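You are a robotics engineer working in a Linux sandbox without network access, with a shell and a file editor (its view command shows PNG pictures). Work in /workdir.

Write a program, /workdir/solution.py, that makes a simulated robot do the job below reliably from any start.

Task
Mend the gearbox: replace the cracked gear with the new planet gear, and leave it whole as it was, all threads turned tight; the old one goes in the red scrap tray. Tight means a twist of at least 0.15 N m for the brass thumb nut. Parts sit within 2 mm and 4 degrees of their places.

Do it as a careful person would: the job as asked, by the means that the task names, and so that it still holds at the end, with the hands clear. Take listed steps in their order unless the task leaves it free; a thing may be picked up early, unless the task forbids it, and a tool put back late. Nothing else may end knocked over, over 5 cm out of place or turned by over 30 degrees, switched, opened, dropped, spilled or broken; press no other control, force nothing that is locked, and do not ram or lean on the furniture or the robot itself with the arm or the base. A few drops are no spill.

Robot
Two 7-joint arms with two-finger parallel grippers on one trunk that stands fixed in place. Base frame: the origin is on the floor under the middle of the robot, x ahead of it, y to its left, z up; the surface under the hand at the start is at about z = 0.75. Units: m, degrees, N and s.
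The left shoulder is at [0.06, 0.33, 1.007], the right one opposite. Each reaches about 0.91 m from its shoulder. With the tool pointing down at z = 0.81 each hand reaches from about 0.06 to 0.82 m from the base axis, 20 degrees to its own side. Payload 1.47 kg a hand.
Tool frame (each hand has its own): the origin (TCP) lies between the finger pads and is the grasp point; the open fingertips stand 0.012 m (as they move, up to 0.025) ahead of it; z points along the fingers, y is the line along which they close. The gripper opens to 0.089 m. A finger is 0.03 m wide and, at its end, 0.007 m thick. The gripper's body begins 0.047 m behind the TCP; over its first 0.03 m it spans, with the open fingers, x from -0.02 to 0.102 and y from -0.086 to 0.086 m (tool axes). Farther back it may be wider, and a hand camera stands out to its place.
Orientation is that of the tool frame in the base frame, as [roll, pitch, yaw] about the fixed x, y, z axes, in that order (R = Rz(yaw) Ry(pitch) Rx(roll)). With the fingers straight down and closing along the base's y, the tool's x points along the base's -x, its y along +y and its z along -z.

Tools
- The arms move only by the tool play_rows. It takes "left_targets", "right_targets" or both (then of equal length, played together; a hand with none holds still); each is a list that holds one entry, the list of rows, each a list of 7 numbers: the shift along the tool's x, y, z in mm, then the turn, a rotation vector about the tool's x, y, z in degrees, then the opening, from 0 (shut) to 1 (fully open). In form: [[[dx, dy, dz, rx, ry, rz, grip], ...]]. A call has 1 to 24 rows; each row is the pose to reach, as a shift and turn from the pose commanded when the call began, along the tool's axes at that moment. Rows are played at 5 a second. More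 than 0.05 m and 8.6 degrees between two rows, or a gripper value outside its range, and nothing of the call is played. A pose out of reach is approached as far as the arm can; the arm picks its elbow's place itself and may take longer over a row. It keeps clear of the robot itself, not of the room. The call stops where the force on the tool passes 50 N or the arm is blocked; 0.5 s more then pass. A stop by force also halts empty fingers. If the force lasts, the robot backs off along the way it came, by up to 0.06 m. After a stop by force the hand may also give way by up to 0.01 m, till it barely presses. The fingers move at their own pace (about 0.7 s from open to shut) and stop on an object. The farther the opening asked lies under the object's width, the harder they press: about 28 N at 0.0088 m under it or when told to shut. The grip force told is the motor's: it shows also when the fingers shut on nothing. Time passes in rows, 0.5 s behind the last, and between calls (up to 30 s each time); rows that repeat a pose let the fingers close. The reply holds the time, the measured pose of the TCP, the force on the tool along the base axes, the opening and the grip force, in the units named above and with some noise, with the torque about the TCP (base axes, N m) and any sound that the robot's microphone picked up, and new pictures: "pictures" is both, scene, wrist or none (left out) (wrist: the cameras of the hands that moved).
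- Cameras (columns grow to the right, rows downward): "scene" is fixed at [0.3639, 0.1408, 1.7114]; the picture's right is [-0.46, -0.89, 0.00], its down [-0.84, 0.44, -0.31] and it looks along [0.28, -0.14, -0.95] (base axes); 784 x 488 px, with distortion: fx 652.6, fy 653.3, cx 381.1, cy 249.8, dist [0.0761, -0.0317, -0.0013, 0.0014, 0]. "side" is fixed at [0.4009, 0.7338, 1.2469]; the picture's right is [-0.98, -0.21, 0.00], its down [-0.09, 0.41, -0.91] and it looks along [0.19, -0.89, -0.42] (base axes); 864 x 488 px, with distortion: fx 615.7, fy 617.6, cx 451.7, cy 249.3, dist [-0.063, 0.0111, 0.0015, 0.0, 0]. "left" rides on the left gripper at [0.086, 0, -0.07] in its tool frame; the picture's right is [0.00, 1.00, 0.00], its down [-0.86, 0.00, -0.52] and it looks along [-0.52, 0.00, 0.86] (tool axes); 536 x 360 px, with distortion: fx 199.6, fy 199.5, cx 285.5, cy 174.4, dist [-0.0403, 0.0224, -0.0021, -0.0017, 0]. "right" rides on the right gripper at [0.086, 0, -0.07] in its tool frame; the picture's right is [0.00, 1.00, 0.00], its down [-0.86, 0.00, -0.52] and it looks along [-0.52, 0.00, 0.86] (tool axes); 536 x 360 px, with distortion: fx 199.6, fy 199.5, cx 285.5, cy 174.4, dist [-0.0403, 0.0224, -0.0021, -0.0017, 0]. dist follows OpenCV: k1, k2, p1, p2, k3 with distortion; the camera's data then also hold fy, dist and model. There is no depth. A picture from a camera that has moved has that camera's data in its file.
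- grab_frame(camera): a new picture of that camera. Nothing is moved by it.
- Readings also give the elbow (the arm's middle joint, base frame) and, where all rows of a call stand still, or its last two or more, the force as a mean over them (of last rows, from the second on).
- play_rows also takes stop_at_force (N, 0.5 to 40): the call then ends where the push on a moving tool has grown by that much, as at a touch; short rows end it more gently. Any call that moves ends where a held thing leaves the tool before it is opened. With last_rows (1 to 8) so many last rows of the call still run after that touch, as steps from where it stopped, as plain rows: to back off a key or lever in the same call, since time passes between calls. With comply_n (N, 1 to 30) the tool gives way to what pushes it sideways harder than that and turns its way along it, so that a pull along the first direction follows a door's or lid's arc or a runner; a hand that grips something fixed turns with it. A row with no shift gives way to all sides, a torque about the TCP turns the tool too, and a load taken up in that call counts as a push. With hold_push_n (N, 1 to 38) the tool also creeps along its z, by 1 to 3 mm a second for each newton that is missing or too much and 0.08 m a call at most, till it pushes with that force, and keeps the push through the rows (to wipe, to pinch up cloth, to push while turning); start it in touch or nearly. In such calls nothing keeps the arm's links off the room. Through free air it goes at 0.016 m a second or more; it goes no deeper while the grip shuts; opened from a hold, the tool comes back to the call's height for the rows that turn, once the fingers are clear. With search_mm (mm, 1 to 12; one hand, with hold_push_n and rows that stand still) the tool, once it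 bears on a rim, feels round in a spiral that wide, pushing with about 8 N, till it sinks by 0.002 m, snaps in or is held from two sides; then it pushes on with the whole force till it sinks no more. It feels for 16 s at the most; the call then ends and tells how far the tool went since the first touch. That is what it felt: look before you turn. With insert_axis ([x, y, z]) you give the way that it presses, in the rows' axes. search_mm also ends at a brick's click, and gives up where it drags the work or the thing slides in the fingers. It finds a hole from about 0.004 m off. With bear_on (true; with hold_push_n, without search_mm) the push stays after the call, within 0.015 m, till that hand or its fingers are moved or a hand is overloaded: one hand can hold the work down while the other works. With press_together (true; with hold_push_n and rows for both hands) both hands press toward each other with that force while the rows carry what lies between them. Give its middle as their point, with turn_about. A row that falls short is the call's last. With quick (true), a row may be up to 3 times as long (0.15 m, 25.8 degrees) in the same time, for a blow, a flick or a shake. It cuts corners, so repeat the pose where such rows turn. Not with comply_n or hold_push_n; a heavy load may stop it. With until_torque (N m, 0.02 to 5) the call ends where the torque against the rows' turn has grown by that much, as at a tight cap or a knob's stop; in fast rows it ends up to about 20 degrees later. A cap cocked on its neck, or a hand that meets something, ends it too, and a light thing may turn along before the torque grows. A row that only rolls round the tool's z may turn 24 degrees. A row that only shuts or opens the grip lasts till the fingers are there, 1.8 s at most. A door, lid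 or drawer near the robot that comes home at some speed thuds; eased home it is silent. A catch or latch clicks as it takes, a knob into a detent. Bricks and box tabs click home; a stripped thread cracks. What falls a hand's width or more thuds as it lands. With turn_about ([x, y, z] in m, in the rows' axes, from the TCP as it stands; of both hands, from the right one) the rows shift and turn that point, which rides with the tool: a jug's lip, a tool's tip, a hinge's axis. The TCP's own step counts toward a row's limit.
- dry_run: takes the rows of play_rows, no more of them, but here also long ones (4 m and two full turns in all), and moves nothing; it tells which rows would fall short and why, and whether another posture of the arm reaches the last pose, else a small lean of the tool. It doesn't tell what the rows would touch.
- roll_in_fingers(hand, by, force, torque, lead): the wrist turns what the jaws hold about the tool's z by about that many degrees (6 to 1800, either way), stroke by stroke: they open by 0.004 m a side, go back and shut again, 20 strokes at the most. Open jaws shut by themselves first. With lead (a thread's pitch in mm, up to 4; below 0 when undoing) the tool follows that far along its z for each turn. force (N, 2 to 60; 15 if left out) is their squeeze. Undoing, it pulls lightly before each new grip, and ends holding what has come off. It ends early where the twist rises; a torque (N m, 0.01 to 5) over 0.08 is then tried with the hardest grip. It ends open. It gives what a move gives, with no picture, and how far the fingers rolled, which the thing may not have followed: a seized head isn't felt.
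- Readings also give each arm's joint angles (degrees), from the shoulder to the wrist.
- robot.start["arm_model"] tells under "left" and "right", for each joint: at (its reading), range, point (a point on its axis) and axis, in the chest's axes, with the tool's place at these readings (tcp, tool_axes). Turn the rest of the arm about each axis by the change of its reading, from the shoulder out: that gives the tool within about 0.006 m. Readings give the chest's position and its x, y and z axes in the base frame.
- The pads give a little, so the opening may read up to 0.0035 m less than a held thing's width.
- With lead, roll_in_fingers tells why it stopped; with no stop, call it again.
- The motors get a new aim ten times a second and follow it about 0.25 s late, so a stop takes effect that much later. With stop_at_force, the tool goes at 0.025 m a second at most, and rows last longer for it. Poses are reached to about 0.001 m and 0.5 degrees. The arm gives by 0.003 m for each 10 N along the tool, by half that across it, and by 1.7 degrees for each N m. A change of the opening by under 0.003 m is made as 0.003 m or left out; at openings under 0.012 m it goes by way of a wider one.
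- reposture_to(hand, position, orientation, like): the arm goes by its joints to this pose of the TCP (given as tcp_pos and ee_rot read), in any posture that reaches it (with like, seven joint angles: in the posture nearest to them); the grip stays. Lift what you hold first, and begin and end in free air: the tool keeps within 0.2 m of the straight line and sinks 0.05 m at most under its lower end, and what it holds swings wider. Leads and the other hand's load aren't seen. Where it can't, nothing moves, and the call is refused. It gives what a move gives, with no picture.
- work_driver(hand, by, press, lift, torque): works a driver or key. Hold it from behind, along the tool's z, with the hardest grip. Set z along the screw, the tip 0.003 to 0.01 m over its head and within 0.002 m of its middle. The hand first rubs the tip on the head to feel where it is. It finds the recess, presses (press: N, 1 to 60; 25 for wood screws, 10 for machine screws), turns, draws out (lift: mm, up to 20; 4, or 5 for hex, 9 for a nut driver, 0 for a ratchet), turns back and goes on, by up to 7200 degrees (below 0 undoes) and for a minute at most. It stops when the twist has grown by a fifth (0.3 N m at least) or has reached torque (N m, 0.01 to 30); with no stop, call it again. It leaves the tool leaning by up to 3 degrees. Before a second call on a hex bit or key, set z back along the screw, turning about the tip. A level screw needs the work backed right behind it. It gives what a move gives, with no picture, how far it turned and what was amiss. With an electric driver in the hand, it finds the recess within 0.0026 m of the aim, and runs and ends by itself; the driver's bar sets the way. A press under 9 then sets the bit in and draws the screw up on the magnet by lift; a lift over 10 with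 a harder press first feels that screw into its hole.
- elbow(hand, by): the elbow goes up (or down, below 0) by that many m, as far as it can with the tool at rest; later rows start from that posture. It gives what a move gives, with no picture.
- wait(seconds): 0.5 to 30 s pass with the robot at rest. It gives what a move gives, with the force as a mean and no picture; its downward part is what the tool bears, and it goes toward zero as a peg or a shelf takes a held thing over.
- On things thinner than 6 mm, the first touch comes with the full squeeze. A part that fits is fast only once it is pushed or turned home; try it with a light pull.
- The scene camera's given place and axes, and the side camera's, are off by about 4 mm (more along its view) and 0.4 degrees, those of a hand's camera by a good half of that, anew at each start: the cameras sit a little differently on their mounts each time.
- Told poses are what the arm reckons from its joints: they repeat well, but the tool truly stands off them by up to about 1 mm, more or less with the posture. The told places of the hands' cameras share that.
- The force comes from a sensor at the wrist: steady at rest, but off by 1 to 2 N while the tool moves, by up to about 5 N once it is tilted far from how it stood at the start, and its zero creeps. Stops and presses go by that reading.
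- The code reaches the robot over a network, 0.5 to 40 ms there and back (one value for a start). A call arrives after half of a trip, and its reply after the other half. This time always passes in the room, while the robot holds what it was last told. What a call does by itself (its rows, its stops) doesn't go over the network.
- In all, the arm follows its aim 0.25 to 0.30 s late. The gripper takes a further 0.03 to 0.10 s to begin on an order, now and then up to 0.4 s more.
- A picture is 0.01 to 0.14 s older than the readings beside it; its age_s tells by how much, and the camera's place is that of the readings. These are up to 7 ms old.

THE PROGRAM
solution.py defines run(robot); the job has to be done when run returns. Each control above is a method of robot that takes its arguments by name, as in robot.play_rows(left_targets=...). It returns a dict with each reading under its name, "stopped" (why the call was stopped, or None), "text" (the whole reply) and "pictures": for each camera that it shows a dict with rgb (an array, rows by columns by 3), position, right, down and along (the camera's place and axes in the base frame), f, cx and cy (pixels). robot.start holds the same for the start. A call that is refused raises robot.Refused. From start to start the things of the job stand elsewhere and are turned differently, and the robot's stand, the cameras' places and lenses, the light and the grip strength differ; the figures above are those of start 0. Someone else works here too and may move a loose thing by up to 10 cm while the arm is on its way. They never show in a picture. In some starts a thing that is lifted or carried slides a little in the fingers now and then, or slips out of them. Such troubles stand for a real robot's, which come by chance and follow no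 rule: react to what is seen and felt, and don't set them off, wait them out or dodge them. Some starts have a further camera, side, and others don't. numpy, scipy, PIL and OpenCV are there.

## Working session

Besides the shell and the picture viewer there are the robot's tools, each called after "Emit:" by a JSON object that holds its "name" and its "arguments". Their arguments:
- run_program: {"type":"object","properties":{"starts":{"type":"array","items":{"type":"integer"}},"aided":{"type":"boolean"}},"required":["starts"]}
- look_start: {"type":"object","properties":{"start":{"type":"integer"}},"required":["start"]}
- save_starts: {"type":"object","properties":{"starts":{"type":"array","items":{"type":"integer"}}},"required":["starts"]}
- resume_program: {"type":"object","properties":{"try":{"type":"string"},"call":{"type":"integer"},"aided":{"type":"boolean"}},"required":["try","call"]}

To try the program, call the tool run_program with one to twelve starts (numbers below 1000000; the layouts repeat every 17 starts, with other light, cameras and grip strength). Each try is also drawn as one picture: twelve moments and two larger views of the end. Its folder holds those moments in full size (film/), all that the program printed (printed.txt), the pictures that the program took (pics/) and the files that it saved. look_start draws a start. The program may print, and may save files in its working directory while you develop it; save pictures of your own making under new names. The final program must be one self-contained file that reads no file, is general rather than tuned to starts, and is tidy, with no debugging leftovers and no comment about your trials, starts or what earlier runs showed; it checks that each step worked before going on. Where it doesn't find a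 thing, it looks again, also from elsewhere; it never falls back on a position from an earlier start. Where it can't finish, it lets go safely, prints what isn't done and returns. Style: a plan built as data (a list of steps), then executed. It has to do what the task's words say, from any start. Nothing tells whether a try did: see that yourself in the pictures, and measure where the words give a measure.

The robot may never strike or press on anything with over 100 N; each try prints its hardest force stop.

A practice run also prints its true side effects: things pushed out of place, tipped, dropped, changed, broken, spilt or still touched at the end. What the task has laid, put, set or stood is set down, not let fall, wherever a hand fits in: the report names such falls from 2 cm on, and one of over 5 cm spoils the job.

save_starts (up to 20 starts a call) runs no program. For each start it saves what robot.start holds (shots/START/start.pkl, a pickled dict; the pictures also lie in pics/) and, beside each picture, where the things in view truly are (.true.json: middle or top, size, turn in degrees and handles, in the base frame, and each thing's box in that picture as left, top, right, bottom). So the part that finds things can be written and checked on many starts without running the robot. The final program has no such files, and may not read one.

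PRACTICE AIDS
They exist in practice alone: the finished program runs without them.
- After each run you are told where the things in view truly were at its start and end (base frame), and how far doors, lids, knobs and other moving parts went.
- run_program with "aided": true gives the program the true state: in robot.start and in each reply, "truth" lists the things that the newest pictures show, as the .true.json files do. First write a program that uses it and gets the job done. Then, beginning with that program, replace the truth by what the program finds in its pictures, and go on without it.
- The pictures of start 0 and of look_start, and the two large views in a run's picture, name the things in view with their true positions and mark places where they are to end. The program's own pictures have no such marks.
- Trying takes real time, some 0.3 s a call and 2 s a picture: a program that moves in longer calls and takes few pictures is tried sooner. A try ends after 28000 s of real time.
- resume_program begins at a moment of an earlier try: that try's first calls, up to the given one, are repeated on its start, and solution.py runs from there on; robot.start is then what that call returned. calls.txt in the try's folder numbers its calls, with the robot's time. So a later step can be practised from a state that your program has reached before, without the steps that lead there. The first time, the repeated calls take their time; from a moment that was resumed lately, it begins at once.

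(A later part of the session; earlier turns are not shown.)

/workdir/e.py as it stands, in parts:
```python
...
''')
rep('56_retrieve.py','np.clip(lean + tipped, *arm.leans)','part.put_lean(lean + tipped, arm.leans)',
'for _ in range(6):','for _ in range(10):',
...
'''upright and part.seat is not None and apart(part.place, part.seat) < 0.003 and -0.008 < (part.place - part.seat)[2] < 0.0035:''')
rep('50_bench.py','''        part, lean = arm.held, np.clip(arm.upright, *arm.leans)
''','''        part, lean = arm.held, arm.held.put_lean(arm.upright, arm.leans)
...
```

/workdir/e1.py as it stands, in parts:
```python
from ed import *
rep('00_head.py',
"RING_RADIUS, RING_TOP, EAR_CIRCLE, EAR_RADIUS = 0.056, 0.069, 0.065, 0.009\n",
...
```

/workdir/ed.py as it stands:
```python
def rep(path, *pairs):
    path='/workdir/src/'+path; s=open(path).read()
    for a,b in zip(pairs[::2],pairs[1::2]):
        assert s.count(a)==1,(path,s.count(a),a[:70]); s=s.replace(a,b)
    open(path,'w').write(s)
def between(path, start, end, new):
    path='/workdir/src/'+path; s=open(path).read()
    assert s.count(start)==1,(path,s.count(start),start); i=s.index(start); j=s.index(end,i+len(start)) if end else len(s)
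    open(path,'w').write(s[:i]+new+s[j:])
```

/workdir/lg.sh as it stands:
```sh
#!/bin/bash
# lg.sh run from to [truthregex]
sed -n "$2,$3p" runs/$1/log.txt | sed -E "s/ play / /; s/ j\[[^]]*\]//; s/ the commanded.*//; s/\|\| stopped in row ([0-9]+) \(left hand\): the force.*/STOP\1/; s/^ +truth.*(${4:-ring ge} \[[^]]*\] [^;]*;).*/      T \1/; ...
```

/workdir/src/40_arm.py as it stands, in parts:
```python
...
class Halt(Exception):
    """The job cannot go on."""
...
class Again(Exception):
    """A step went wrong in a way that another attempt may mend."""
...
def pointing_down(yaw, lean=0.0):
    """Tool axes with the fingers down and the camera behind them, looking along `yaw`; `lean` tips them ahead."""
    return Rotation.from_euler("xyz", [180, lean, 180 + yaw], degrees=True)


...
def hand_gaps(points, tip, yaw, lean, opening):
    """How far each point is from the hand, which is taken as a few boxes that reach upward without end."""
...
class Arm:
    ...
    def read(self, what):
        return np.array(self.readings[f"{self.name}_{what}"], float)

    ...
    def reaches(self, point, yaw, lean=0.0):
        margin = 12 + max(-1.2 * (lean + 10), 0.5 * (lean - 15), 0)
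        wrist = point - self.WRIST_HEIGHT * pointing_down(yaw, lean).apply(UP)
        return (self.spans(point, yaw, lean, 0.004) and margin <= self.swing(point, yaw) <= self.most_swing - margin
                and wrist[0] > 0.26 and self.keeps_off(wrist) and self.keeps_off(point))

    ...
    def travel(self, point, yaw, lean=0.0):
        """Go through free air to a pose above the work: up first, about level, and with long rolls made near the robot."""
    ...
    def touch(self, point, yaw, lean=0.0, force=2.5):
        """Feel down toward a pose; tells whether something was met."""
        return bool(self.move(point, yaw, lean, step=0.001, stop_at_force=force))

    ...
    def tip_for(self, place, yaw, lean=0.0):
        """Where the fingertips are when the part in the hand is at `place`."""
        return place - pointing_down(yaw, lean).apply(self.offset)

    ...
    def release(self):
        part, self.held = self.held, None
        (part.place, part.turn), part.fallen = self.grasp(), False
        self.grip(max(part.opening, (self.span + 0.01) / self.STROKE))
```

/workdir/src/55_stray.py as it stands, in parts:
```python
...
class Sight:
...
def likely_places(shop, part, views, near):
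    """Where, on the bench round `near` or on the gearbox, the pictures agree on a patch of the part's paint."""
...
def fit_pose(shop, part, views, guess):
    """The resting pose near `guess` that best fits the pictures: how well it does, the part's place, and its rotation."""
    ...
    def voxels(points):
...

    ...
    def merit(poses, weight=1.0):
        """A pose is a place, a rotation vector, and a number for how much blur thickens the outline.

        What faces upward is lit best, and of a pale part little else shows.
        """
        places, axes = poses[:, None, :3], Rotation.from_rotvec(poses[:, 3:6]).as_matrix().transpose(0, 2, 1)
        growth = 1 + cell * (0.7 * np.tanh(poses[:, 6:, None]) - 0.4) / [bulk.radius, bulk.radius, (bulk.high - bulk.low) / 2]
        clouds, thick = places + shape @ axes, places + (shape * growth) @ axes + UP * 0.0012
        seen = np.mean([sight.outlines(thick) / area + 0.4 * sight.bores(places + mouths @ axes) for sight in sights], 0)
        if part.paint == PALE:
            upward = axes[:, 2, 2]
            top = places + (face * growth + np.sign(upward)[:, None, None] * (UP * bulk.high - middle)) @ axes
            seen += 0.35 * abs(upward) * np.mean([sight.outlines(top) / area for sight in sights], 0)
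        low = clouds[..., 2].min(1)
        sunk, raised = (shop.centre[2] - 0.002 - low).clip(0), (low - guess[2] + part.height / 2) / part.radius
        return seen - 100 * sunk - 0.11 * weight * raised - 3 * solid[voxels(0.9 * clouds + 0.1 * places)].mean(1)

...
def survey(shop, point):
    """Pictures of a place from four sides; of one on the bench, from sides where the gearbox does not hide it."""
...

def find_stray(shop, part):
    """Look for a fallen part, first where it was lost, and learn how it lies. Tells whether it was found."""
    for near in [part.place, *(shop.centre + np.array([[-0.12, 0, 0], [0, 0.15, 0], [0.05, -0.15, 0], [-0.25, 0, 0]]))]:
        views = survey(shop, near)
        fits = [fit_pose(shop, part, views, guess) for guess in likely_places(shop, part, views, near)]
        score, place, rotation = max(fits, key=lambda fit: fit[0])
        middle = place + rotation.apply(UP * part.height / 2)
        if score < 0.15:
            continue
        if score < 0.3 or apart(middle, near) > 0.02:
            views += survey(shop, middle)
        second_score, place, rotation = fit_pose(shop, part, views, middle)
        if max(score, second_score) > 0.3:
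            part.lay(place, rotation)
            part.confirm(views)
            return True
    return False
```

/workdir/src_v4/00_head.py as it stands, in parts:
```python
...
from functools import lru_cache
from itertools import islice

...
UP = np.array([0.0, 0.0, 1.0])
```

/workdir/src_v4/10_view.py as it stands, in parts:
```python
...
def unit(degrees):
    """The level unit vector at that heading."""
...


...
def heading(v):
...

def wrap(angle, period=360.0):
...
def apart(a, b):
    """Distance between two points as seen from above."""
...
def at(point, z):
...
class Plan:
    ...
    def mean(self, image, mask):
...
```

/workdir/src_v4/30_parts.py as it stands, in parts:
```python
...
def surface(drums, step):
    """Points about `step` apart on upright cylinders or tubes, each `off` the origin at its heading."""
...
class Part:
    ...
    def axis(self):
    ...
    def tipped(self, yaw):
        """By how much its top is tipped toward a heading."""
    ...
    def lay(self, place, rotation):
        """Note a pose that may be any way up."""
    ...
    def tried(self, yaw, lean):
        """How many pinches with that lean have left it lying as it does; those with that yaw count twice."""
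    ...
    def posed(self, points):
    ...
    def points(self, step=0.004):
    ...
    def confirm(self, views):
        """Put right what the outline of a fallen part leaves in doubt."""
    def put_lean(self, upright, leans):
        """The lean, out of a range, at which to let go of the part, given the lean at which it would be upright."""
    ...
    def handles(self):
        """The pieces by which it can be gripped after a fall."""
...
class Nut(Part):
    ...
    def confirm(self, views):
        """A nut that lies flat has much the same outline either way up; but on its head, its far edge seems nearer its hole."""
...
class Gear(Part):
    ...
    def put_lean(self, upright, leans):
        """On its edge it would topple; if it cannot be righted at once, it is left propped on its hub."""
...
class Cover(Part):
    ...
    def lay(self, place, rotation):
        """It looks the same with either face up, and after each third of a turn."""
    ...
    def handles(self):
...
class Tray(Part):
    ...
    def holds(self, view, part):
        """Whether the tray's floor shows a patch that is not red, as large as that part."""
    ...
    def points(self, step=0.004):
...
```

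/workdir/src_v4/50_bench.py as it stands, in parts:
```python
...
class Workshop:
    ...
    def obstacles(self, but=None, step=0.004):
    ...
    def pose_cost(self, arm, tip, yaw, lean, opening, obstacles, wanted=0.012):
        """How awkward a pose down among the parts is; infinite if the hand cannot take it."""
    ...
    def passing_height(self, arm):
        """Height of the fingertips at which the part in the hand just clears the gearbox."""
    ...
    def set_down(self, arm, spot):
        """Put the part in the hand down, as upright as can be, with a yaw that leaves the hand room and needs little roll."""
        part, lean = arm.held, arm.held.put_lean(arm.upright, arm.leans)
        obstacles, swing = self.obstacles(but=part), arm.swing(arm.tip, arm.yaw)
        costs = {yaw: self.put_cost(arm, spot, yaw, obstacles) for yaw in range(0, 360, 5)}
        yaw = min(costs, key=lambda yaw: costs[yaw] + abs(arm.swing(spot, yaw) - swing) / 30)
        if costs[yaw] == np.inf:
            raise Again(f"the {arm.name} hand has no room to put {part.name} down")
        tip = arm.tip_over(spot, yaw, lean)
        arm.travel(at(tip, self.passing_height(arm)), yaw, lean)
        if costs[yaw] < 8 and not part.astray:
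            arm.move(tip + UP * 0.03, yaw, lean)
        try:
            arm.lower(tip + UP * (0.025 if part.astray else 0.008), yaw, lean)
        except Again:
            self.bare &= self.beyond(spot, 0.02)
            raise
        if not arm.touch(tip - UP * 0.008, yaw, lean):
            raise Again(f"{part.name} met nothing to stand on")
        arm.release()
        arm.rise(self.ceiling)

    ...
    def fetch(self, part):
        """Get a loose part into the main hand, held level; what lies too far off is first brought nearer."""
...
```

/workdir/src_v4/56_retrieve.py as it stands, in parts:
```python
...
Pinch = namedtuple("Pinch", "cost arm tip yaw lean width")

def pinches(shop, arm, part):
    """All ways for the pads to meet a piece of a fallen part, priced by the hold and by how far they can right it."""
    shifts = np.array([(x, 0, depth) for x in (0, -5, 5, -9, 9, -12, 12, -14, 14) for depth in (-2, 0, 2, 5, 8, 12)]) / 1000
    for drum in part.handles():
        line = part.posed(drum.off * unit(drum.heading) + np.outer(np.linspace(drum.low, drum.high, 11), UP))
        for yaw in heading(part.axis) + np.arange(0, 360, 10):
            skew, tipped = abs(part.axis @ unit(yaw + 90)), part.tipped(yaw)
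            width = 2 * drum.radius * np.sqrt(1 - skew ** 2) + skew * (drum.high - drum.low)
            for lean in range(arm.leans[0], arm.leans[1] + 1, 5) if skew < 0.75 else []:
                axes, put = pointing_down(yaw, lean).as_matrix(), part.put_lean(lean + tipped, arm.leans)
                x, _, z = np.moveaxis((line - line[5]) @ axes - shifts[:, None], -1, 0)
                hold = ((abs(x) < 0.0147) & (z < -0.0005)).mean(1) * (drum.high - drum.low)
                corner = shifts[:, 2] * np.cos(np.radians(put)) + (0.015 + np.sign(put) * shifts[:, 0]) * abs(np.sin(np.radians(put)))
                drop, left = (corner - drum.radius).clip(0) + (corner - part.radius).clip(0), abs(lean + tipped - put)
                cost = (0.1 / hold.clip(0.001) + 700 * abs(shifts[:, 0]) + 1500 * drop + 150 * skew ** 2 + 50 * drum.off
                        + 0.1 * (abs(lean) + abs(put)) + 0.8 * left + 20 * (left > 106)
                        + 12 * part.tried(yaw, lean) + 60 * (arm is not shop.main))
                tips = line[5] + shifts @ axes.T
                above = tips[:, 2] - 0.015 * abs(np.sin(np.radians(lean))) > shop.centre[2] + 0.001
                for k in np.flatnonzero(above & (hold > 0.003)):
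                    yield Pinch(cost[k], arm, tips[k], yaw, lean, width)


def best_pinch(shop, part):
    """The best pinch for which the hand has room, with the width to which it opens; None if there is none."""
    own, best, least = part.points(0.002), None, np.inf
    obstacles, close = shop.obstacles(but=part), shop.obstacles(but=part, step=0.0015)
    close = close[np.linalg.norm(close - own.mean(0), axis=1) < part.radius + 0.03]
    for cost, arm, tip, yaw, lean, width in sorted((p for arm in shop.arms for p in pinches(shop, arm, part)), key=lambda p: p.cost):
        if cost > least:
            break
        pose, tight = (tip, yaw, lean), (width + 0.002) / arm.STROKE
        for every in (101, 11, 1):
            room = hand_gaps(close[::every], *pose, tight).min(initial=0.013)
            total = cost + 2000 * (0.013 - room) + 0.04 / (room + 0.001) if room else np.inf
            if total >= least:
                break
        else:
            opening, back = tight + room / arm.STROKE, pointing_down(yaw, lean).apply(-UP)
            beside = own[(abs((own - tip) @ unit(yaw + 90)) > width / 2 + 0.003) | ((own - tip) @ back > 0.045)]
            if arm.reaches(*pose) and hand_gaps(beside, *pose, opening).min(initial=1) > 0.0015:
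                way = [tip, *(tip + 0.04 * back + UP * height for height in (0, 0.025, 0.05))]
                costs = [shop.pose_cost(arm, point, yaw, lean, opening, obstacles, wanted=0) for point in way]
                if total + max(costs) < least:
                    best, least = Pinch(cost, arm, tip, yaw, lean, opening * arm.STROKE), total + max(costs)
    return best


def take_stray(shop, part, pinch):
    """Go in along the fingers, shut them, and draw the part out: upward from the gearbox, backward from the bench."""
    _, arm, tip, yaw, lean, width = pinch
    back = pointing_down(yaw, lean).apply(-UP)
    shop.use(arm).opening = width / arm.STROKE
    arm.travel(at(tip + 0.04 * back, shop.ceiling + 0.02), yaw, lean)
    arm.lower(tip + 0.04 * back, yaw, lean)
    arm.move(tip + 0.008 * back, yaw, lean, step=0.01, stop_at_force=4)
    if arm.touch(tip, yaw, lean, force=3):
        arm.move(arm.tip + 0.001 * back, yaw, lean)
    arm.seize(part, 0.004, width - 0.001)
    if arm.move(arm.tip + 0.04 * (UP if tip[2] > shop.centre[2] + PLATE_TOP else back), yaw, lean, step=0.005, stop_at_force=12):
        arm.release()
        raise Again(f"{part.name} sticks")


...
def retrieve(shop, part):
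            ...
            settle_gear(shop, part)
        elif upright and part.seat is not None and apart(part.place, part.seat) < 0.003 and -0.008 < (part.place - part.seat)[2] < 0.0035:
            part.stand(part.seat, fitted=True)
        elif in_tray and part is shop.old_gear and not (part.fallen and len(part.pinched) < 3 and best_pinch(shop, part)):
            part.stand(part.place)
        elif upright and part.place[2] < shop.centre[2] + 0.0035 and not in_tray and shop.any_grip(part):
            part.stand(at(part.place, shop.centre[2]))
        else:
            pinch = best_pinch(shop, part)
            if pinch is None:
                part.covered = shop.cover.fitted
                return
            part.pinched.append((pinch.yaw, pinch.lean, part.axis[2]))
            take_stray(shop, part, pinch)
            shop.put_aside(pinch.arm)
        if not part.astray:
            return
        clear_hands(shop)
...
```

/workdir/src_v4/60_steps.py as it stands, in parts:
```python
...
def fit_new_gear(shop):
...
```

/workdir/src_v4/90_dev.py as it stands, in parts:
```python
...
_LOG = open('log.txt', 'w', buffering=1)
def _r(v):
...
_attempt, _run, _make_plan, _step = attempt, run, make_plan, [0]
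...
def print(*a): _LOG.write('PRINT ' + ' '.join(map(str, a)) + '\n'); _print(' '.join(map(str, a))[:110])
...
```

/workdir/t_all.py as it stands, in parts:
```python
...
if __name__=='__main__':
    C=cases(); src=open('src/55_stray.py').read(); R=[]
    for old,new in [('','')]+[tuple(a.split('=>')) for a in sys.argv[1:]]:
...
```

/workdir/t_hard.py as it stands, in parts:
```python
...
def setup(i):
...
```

```bash
cd /workdir && python3 - <<'E'
from ed import *
rep('55_stray.py','- 3 * solid[voxels(0.9 * clouds + 0.1 * places)].mean(1)','- 1.5 * solid[voxels(0.9 * clouds + 0.1 * places + UP * cell)].mean(1)')
rep('56_retrieve.py','for depth in (-2, 0, 2, 5, 8, 12)]','for depth in (-2, 0, 1.2, 2.5, 5, 8, 12)]',
'''def best_pinch(shop, part):''','''def face_pinches(arm, part):
    """A part that stands on its edge can also be taken by its faces, though not righted so."""
    bulk, slant = part.drums[0], part.axis[2]
    upward = (UP - slant * part.axis) / np.sqrt(1.0001 - slant ** 2)
    top = part.posed(UP * (bulk.low + bulk.high) / 2) + bulk.radius * upward
    for yaw in heading(part.axis) + np.array([90, 270]) if abs(slant) < 0.5 else []:
        for depth, shift in product((0.008, 0.005), (0, -0.005, 0.005, -0.01, 0.01)):
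            tip = top - depth / 2 * (upward + UP) + shift * unit(yaw)
            yield Pinch(300 + 0.1 / depth + 700 * abs(shift), arm, tip, yaw, 0, bulk.high - bulk.low + depth * abs(slant))


def best_pinch(shop, part):''',
'''    for cost, arm, tip, yaw, lean, width in sorted((p for arm in shop.arms for p in pinches(shop, arm, part)), key=lambda p: p.cost):
''','''    choices = [pinch for arm in shop.arms for pinch in (*pinches(shop, arm, part), *face_pinches(arm, part))]
    for cost, arm, tip, yaw, lean, width in sorted(choices, key=lambda pinch: pinch.cost):
''',
'.min(initial=1) > 0.0015:','.min(initial=1) > 0.001:')
rep('00_head.py','from itertools import islice','from itertools import islice, product')
rep('50_bench.py','if not arm.touch(tip - UP * 0.008, yaw, lean):\n            raise Again(f"{part.name} met nothing','if not arm.touch(at(tip, spot[2] - 0.006), yaw, lean):\n            raise Again(f"{part.name} met nothing')
E
cat > t_h1.py <<'E'
from t_hard import *
import time
def real(i):
    shop,views,part,c=setup(i)
    sc,pl,ro=fit_pose(shop,part,views,c); part.lay(pl,ro); t=time.time()
    p=best_pinch(shop,part)
    return f'{i} {np.round(part.axis,2)} '+(f'{p.cost:.0f} {np.round(p.tip*1000,1)} yaw {p.yaw%360:.0f} lean {p.lean} w {p.width*1000:.1f}' if p else 'None')+f' {time.time()-t:.0f}s'
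def synth(a):
    tilt,az,r=a
    shop,views,part,c=setup(3)
    out=shop.turn+180
    ro=Rotation.from_rotvec(np.radians(tilt)*unit(out+az+90))
    body=shop.obstacles(but=part,step=.0015); mid=shop.centre+r*unit(out)
    body=body[np.linalg.norm((body-mid)[:,:2],axis=1)<.02]
    from scipy.spatial import cKDTree
    T=cKDTree(body); S=ro.apply(surface(part.drums,.0015)-UP*.009)*0.93
    best=None
    for dx in np.arange(-4,5)/1000:
      for dy in np.arange(-4,5)/1000:
        z=.085
        while T.query(S+mid+[dx,dy,z],distance_upper_bound=.0008)[0].min()>.0008 and z>.04: z-=.001
        if best is None or z<best[2]: best=np.array([dx,dy,z])
    part.lay(mid+best-ro.apply(UP*.009),ro)
    p=best_pinch(shop,part)
    return f'{a} z {best[2]*1000+752:.0f} '+(f'{p.cost:.0f} z{p.tip[2]*1000:.0f} yaw {wrap(p.yaw-out):.0f} lean {p.lean} w {p.width*1000:.1f}' if p else 'None')
with Pool(2) as P:
    print('\n'.join(P.map(real,range(4))))
    print('\n'.join(P.map(synth,[(0,0,.033),(180,0,.033)]+[(t,az,.032) for t in (35,90,140) for az in (0,60,120,180)])))
E
time OMP_NUM_THREADS=1 python3 t_h1.py
```

```text
0 [-0.13 -0.01  0.99] 23 [558.3 -19.2 816.2] yaw 96 lean 0 w 22.1 11s
1 [ 0.94  0.29 -0.18] 320 [569.5 -18.5 830. ] yaw 107 lean 0 w 17.5 5s
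2 [ 0.56  0.49 -0.66] None 13s
3 [ 0.22  0.47 -0.85] 128 [550.3  69.7 827.5] yaw 65 lean -50 w 15.8 4s
(0, 0, 0.033) z 810 41 z822 yaw 0 lean -45 w 25.0
(180, 0, 0.033) z 807 150 z825 yaw 0 lean -55 w 13.7
(35, 0, 0.032) z 811 36 z821 yaw 0 lean -40 w 25.9
(35, 60, 0.032) z 811 75 z821 yaw 0 lean -40 w 27.0
(35, 120, 0.032) z 812 79 z823 yaw 0 lean -45 w 27.2
(35, 180, 0.032) z 811 59 z821 yaw -0 lean -40 w 25.2
(90, 0, 0.032) z 812 None
(90, 60, 0.032) z 812 None
(90, 120, 0.032) z 812 None
(90, 180, 0.032) z 812 None
(140, 0, 0.032) z 812 121 z828 yaw 0 lean -50 w 17.8
(140, 60, 0.032) z 813 121 z829 yaw 60 lean -50 w 15.5
(140, 120, 0.032) z 812 218 z821 yaw 0 lean -40 w 26.7
(140, 180, 0.032) z 813 142 z825 yaw -0 lean 30 w 14.0<string>:1273: RuntimeWarning: invalid value encountered in sqrt

real	1m25.546s
user	2m23.186s
sys	0m1.187s
```

```bash
cd /workdir && python3 - <<'E'
from ed import *
between('56_retrieve.py','def pinches(shop, arm, part):','def take_stray','''def holds(part):
    """Where the pads can meet a fallen part: along what line, with what yaw, over what width, how high up, and at what cost.

    Round pieces are taken across; a part on its edge may also be taken by its faces, though it cannot be righted so.
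    """
    for drum in part.handles():
        line = part.posed(drum.off * unit(drum.heading) + np.outer(np.linspace(drum.low, drum.high, 11), UP))
        for yaw in heading(part.axis) + np.arange(0, 360, 10):
            skew = abs(part.axis @ unit(yaw + 90))
            if skew < 0.75:
                width = 2 * drum.radius * np.sqrt(1 - skew ** 2) + skew * (drum.high - drum.low)
                yield line, yaw, width, drum.radius, 150 * skew ** 2 + 50 * drum.off
    bulk, slant = part.drums[0], part.axis[2]
    if abs(slant) < 0.5:
        upward = (UP - slant * part.axis) / np.sqrt(1 - slant ** 2)
        line = part.posed(UP * (bulk.low + bulk.high) / 2) + np.outer(bulk.radius - np.linspace(0, 0.008, 11), upward)
        for yaw in heading(part.axis) + np.array([90, 270]):
            yield line, yaw, bulk.high - bulk.low + 0.008 * abs(slant), bulk.radius, 300


def pinches(shop, arm, part):
    """All poses in which the pads get one of those holds, priced by how firm it is and by how far they can right the part."""
    shifts = np.array(list(product((0, -5, 5, -9, 9, -12, 12, -14, 14), [0], (-2, 0, 1.2, 2.5, 5, 8, 12)))) / 1000
    for line, yaw, width, radius, price in holds(part):
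        for lean in range(arm.leans[0], arm.leans[1] + 1, 5):
            upright = lean + part.tipped(yaw)
            axes, put = pointing_down(yaw, lean).as_matrix(), part.put_lean(upright, arm.leans)
            x, _, z = np.moveaxis((line - line[5]) @ axes - shifts[:, None], -1, 0)
            hold = ((abs(x) < 0.0147) & (z < -0.0005)).mean(1) * np.linalg.norm(line[-1] - line[0])
            corner = shifts[:, 2] * np.cos(np.radians(put)) + (0.015 + np.sign(put) * shifts[:, 0]) * abs(np.sin(np.radians(put)))
            drop, left = (corner - radius).clip(0) + (corner - part.radius).clip(0), abs(upright - put)
            cost = (price + 0.1 / hold.clip(0.001) + 700 * abs(shifts[:, 0]) + 1500 * drop + 0.1 * (abs(lean) + abs(put))
                    + 0.8 * left + 20 * (left > 106) + 12 * part.tried(yaw, lean) + 60 * (arm is not shop.main))
            tips = line[5] + shifts @ axes.T
            above = tips[:, 2] - 0.015 * abs(np.sin(np.radians(lean))) > shop.centre[2] + 0.001
            for k in np.flatnonzero(above & (hold > 0.003)):
                yield Pinch(cost[k], arm, tips[k], yaw, lean, width)


def best_pinch(shop, part, squeeze=0.0):
    """The best pinch for which the hand has room, with the width to which it opens; None if there is none.

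    With `squeeze`, the fingers count on that much more room than there seems to be.
    """
    own, best, least = part.points(0.002), None, np.inf
    obstacles, close = shop.obstacles(but=part), shop.obstacles(but=part, step=0.0015)
    close = close[np.linalg.norm(close - own.mean(0), axis=1) < part.radius + 0.03]
    for cost, arm, tip, yaw, lean, width in sorted((p for arm in shop.arms for p in pinches(shop, arm, part)), key=lambda p: p.cost):
        if cost > least:
            break
        pose, tight = (tip, yaw, lean), (width + 0.002 - squeeze) / arm.STROKE
        for every in (101, 11, 1):
            room = hand_gaps(close[::every], *pose, tight).min(initial=0.013)
            total = cost + 2000 * (0.013 - room) + 0.04 / (room + 0.001) if room else np.inf
            if total >= least:
                break
        else:
            opening, back = tight + room / arm.STROKE, pointing_down(yaw, lean).apply(-UP)
            beside = own[(abs((own - tip) @ unit(yaw + 90)) > width / 2 + 0.003) | ((own - tip) @ back > 0.045)]
            if arm.reaches(*pose) and hand_gaps(beside, *pose, opening).min(initial=1) > 0.001 - squeeze / 5:
                way = [tip, *(tip + 0.04 * back + UP * height for height in (0, 0.025, 0.05))]
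                costs = [shop.pose_cost(arm, point, yaw, lean, opening, obstacles, wanted=0) for point in way]
                if total + max(costs) < least:
                    best, least = Pinch(cost, arm, tip, yaw, lean, max(opening * arm.STROKE, width + 0.002)), total + max(costs)
    return best


''')
rep('56_retrieve.py','''            pinch = best_pinch(shop, part)
            if pinch is None:''','''            pinch = best_pinch(shop, part) or best_pinch(shop, part, squeeze=0.004)
            if pinch is None:''')
E
sed -i 's/p=best_pinch(shop,part)/p=best_pinch(shop,part); q=p is None; p=p or best_pinch(shop,part,.004)/; s/{p.cost:.0f}/{"SQ"*q} {p.cost:.0f}/' t_h1.py
time OMP_NUM_THREADS=1 python3 t_h1.py
```

```text
0 [-0.13 -0.01  0.99]  23 [558.3 -19.2 816.2] yaw 96 lean 0 w 22.1 10s
1 [ 0.94  0.29 -0.18]  453 [570.3 -21.1 831.1] yaw 107 lean -10 w 19.2 5s
2 [ 0.56  0.49 -0.66] SQ 114 [541.3  79.9 828. ] yaw 41 lean -50 w 13.0 17s
3 [ 0.22  0.47 -0.85]  128 [550.3  69.7 827.5] yaw 65 lean -50 w 15.8 4s
(0, 0, 0.033) z 810  41 z822 yaw 0 lean -45 w 25.0
(180, 0, 0.033) z 807  150 z825 yaw 0 lean -55 w 13.7
(35, 0, 0.032) z 811  36 z821 yaw 0 lean -40 w 25.9
(35, 60, 0.032) z 811  75 z821 yaw 0 lean -40 w 27.0
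(35, 120, 0.032) z 812  79 z823 yaw 0 lean -45 w 27.2
(35, 180, 0.032) z 811  59 z821 yaw -0 lean -40 w 25.2
(90, 0, 0.032) z 812 SQ 358 z823 yaw 90 lean 30 w 12.0
(90, 60, 0.032) z 812  342 z829 yaw -30 lean -40 w 17.3
(90, 120, 0.032) z 812  421 z831 yaw 30 lean -50 w 16.6
(90, 180, 0.032) z 812  366 z831 yaw 90 lean -50 w 13.2
(140, 0, 0.032) z 812  121 z828 yaw 0 lean -50 w 17.8
(140, 60, 0.032) z 813  121 z829 yaw 60 lean -50 w 15.5
(140, 120, 0.032) z 812  218 z821 yaw 0 lean -40 w 26.7
(140, 180, 0.032) z 813  142 z825 yaw -0 lean 30 w 14.0
real	1m31.254s
user	2m34.153s
sys	0m1.266s
```

```bash
cd /workdir && python3 - <<'E'
from ed import *
rep('56_retrieve.py','''            pinch = best_pinch(shop, part) or best_pinch(shop, part, squeeze=0.004)
            if pinch is None:''','''            pinch = best_pinch(shop, part)
            if pinch is None and not shop.cover.fitted:
                pinch = best_pinch(shop, part, squeeze=0.004)
            if pinch is None:''')
E
./lg.sh 030_start67 378 590 | grep -E "fit_pose|STEP|Again|PRINT|STOP|set_down" | cut -c1-150; grep truth runs/030_start67/log.txt | grep -o "brass t \[67[^;]*" | uniq -c
```

```text
 #265 t463 l n6 [0,0.1,52.0,0,0,0,0.3] -> [573.8,102.3,842.8] [180.0,-0.2,-60.0] F[1.9,0.5,0.8] T0.02 w24.4 stop_at_force=6 STOP6
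PRINT trying again: something was in the way of the left hand
 fit_pose(,third nut,(pic271,pic274,pic277,pic281),[547.9  80.8 816.2]) = (0.6898,[546.8  82.2 818.9],axis[ 0.54  0.44 -0.72])
 fit_pose(,third nut,(pic271,pic274,pic277,pic281),[547.9  88.8 800.2]) = (0.7673,[547.   82.2 819.6],axis[ 0.49  0.45 -0.75])
 fit_pose(,third nut,(pic271,pic274,pic277,pic281),[575.9  88.8 848.2]) = (0.1597,[545.3  88.4 794.7],axis[ 0.75 -0.57  0.33])
 fit_pose(,third nut,(pic271,pic274,pic277,pic281),[551.9  96.8 824.2]) = (0.646,[546.9  83.  820.2],axis[ 0.54  0.37 -0.75])
 fit_pose(,third nut,(pic271,pic274,pic277,pic281),[550.7  85.6 814. ]) = (0.6944,[546.9  81.7 819.2],axis[ 0.55  0.48 -0.68])
 #298 t533 l n16 [0,0,15.9,0,0,0,0] -> [631.3,-101.1,794.6] [179.9,0.1,174.8] F[0.2,-0.1,0.4] T0.0 w17.7 stop_at_force=2.5 STOP8
 set_down(,left,[ 635.5 -101.2  755.2]) = None
STEP 10 fit_new_gear[] after call 306 t547
 fit_pose(,third nut,(pic310,pic313,pic316,pic320),[676.9 -88.3 768.2]) = (0.05529,[667.7 -86.2 761.8],axis[ 0.98 -0.18 01])
 fit_pose(,third nut,(pic310,pic313,pic316,pic320),[628.9 191.7 760.2]) = (-0.1474,[628.5 182.4 761.5],axis[01 1.   03])
 fit_pose(,third nut,(pic310,pic313,pic316,pic320),[567.9  76.8 840.2]) = (0,[595.3  81.2 753.9],axis[0.23 0.41 0.88])
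 fit_pose(,third nut,(pic310,pic313,pic316,pic320),[571.9 100.8 816.2]) = (0,[541.3 107.5 785.7],axis[-0.9  07 -0.43])
 fit_pose(,third nut,(pic322,pic325,pic329,pic333),[ 443.9 -151.2  760.2]) = (-0.1687,[ 444.8 -141.   753.2],axis[ 01 -0.54  0.84])
 fit_pose(,third nut,(pic322,pic325,pic329,pic333),[447.9 -75.2 760.2]) = (01177,[ 454.6 -131.3  767.9],axis[-0.72  0.45 -0.52])
 fit_pose(,third nut,(pic322,pic325,pic329,pic333),[ 443.9 -131.2  760.2]) = (-0.136,[ 445.1 -136.   753.3],axis[ 05 -0.55  0.83])
 fit_pose(,third nut,(pic322,pic325,pic329,pic333),[451.9 -43.2 760.2]) = (-0.252,[441.  -69.4 762.2],axis[ 1.   01 04])
 fit_pose(,third nut,(pic335,pic338,pic341,pic345),[807.9 298.8 768.2]) = (-0.1101,[802.9 304.5 754. ],axis[ 0.57 -0.24  0.78])
 fit_pose(,third nut,(pic335,pic338,pic341,pic345),[819.9 310.8 760.2]) = (0136,[847.6 328.4 753.2],axis[ 0.54 -0.1   0.83])
 fit_pose(,third nut,(pic335,pic338,pic341,pic345),[627.9 194.8 760.2]) = (-0.1528,[630.6 190.4 765.3],axis[-0.36  0.89 -0.27])
 fit_pose(,third nut,(pic335,pic338,pic341,pic345),[519.9 466.8 768.2]) = (0001405,[481.2 496.8 753.1],axis[-0.29  0.44  0.85])
 fit_pose(,third nut,(pic347,pic350,pic354,pic358),[677.9 -81.2 768.2]) = (0.2414,[667.9 -81.5 768.9],axis[ 0.98 -0.18  08])
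 fit_pose(,third nut,(pic347,pic350,pic354,pic358),[571.9 100.8 816.2]) = (0,[623.3  97.6 763.2],axis[0.44 0.14 0.89])
 fit_pose(,third nut,(pic347,pic350,pic354,pic358),[ 677.9 -205.2  760.2]) = (0,[ 729.8 -216.6  766.1],axis[-0.53  0.78 -0.34])
 fit_pose(,third nut,(pic347,pic350,pic354,pic358),[575.9  52.8 840.2]) = (0,[576.6  77.  778.2],axis[0.77 0.33 0.54])
 fit_pose(,third nut,(pic347,pic350,pic354,pic358,pic360,pic364),[675.2 -82.9 769.5]) = (0.2582,[667.7 -81.3 768.3],axis[ 0.98 -0.14  0.11])
 fit_pose(,third nut,(pic372,pic375,pic379,pic383),[481.9 120.8 768.2]) = (002732,[477.2 144.  773.6],axis[ 0.43 -0.74  0.52])
 fit_pose(,third nut,(pic372,pic375,pic379,pic383),[189.9 104.8 760.2]) = (0,[190.8 155.4 756. ],axis[-0.78 06  0.62])
 fit_pose(,third nut,(pic372,pic375,pic379,pic383),[193.9 164.8 760.2]) = (-0.1497,[159.4 185.  768.2],axis[ 0.63  0.51 -0.58])
 fit_pose(,third nut,(pic372,pic375,pic379,pic383),[559.9  72.8 768.2]) = (0.001112,[575.8  78.2 767.7],axis[-0.42  0.85 -0.33])
PRINT stopped: the third nut is nowhere to be seen; not done: fit the new gear,put the cover back,screw on nut 1 and tighten it,screw on nut 2 and tig
     25 brass t [678, -82, 768] 79/90
```

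```bash
cd /workdir && python3 - <<'E'
from ed import *
between('55_stray.py','def find_stray','ZZZZ','') if False else None
s=open('src/55_stray.py').read()
s=s[:s.index('def find_stray')]+'''def find_stray(shop, part):
    """Look for a fallen part, first where it was lost, and learn how it lies. Tells whether it was found.

    A faint likeness will do only if nothing better shows anywhere, and no cover is left to look under.
    """
    least, best = 0.3 if shop.cover.fitted else 0.2, None
    for near in [part.place, *(shop.centre + np.array([[-0.12, 0, 0], [0, 0.15, 0], [0.05, -0.15, 0], [-0.25, 0, 0]]))]:
        views = survey(shop, near)
        fits = [fit_pose(shop, part, views, guess) for guess in likely_places(shop, part, views, near)]
        score, place, rotation = max(fits, key=lambda fit: fit[0])
        middle = place + rotation.apply(UP * part.height / 2)
        if score < 0.15:
            continue
        if score < 0.3 or apart(middle, near) > 0.02:
            views += survey(shop, middle)
        second_score, place, rotation = fit_pose(shop, part, views, middle)
        if max(score, second_score) > least:
            least, best = max(score, second_score), (place, rotation, views)
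            if least > 0.3:
                break
    if best:
        place, rotation, views = best
        part.lay(place, rotation)
        part.confirm(views)
    return best is not None
'''
open('src/55_stray.py','w').write(s)
E
cat build.py; grep STEP runs/030_start70/log.txt | tail -18; grep STEP runs/030_start67/log.txt | tail -4; grep -E "STEP 10|INJ" runs/030_start{47,64}/log.txt
```

```text
#!/usr/bin/env python3
"""build.py final | build.py dev [last=N] [from=runs/X:step] [extra=file]"""
import sys,glob,re
src=''.join(open(f).read() for f in sorted(glob.glob('/workdir/src/[0-8]*.py')))
if sys.argv[1]=='dev':
    o=dict(a.split('=') for a in sys.argv[2:]); first,state,call=0,None,0
    if 'from' in o:
        d,first=o['from'].split(':'); first=int(first); state=open(f'{d}/state{first}.txt').read()
        call=int(re.search(rf'STEP {first} .* after call (\d+)',open(d+'/log.txt').read()).group(1)); print('resume',d,'call',call)
    src+=f"\nFIRST,LAST,CALL0,STATE={first},{o.get('last')},{call},{state!r}\n"
    src+="TRACE_FUNCS='calibrate on_thread study_grasp present twist_home settle_gear fit_pose survey best_pinch take_stray retrieve'\nTRACE_SHOP='free_spot look_closely locate take set_down'\n"
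    if 'extra' in o: src+=open(o['extra']).read()
    src+=open('/workdir/src/90_dev.py').read()
compile(src,'solution.py','exec'); open('/workdir/solution.py','w').write(src); print(len(src.splitlines()),'lines')
STEP 13 screw_on_nut[1] after call 445 t806
STEP 14 screw_on_nut[2] after call 521 t947
STEP 15 take_off_nut[0] after call 727 t1378
STEP 16 take_off_nut[1] after call 782 t1478
STEP 17 take_off_nut[2] after call 838 t1565
STEP 18 take_off_cover[] after call 838 t1565
STEP 19 fit_cover[] after call 849 t1585
STEP 20 screw_on_nut[0] after call 882 t1663
STEP 21 screw_on_nut[1] after call 1051 t2005
STEP 22 screw_on_nut[2] after call 1108 t2103
STEP 23 take_off_nut[0] after call 1108 t2103
STEP 24 take_off_nut[1] after call 1163 t2190
STEP 25 take_off_nut[2] after call 1219 t2280
STEP 26 take_off_cover[] after call 1219 t2280
STEP 27 fit_cover[] after call 1230 t2301
STEP 28 screw_on_nut[0] after call 1263 t2376
STEP 29 screw_on_nut[1] after call 1509 t2851
STEP 30 screw_on_nut[2] after call 1615 t3050
STEP 7 take_off_cover[] after call 218 t342
STEP 8 find_cracked_gear[] after call 229 t372
STEP 9 scrap_cracked_gear[] after call 245 t414
STEP 10 fit_new_gear[] after call 306 t547
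runs/030_start47/log.txt:INJECTED drop of the cracked gear at [572.5   2.7 813.6] row 6
runs/030_start47/log.txt:STEP 10 fit_new_gear[] after call 262 t446
runs/030_start47/log.txt:INJECTED drop of the new gear at [426.5 -95.2 854.4] row 5
runs/030_start64/log.txt:INJECTED drop of the cracked gear at [572.5   2.7 813.2] row 6
runs/030_start64/log.txt:STEP 10 fit_new_gear[] after call 262 t444
runs/030_start64/log.txt:INJECTED drop of the new gear at [427.  -92.7 853.3] row 5
```

```bash
cd /workdir && cat > x_pocket.py <<'E'
# ---- dev only: lets parts fall into the open gearbox, to practise the recovery
def _fall(shop, part, r, bearing):
    shop.fetch(part); arm = shop.main; yaw = arm.yaw
    arm.travel(at(arm.tip_for(shop.centre + r * unit(bearing), yaw), shop.passing_height(arm)), yaw)
    arm.release(); part.astray = True
    _LOG.write(f'INJECTED drop of {part.name} at {_r(arm.tip)} row 0\n')
def _round(shop, part, r, bearing):
    _attempt(shop, _fall, [part, r, bearing])
    _attempt(shop, lambda shop: None, [])
    print('ROUND', part.name, 'ASTRAY' if part.astray else 'fitted' if part.fitted else 'ok')
    if part.astray: raise Halt('left astray')
_did = []
def dev_fit_new_gear(shop):
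    g = np.random.default_rng([1, int(shop.centre[0] * 1e5), int(abs(shop.centre[1]) * 1e5)])
    if not _did:
        _did.append(1)
        for k in range(2):
            if not shop.new_gear.fitted: _round(shop, shop.new_gear, g.uniform(0.015, 0.038), shop.turn + 120 * shop.gap + g.choice([-1, 1]) * g.uniform(20, 70))
    fit_new_gear(shop)
    if len(_did) == 1:
        _did.append(1); shop.gap = None
        for k in range(3): _round(shop, shop.nuts[k], g.uniform(0.024, 0.04), shop.turn + 60 + 120 * g.integers(3) + g.uniform(-18, 18))
E
./build.py dev extra=x_pocket.py last=11
```

```text
2015 lines
```

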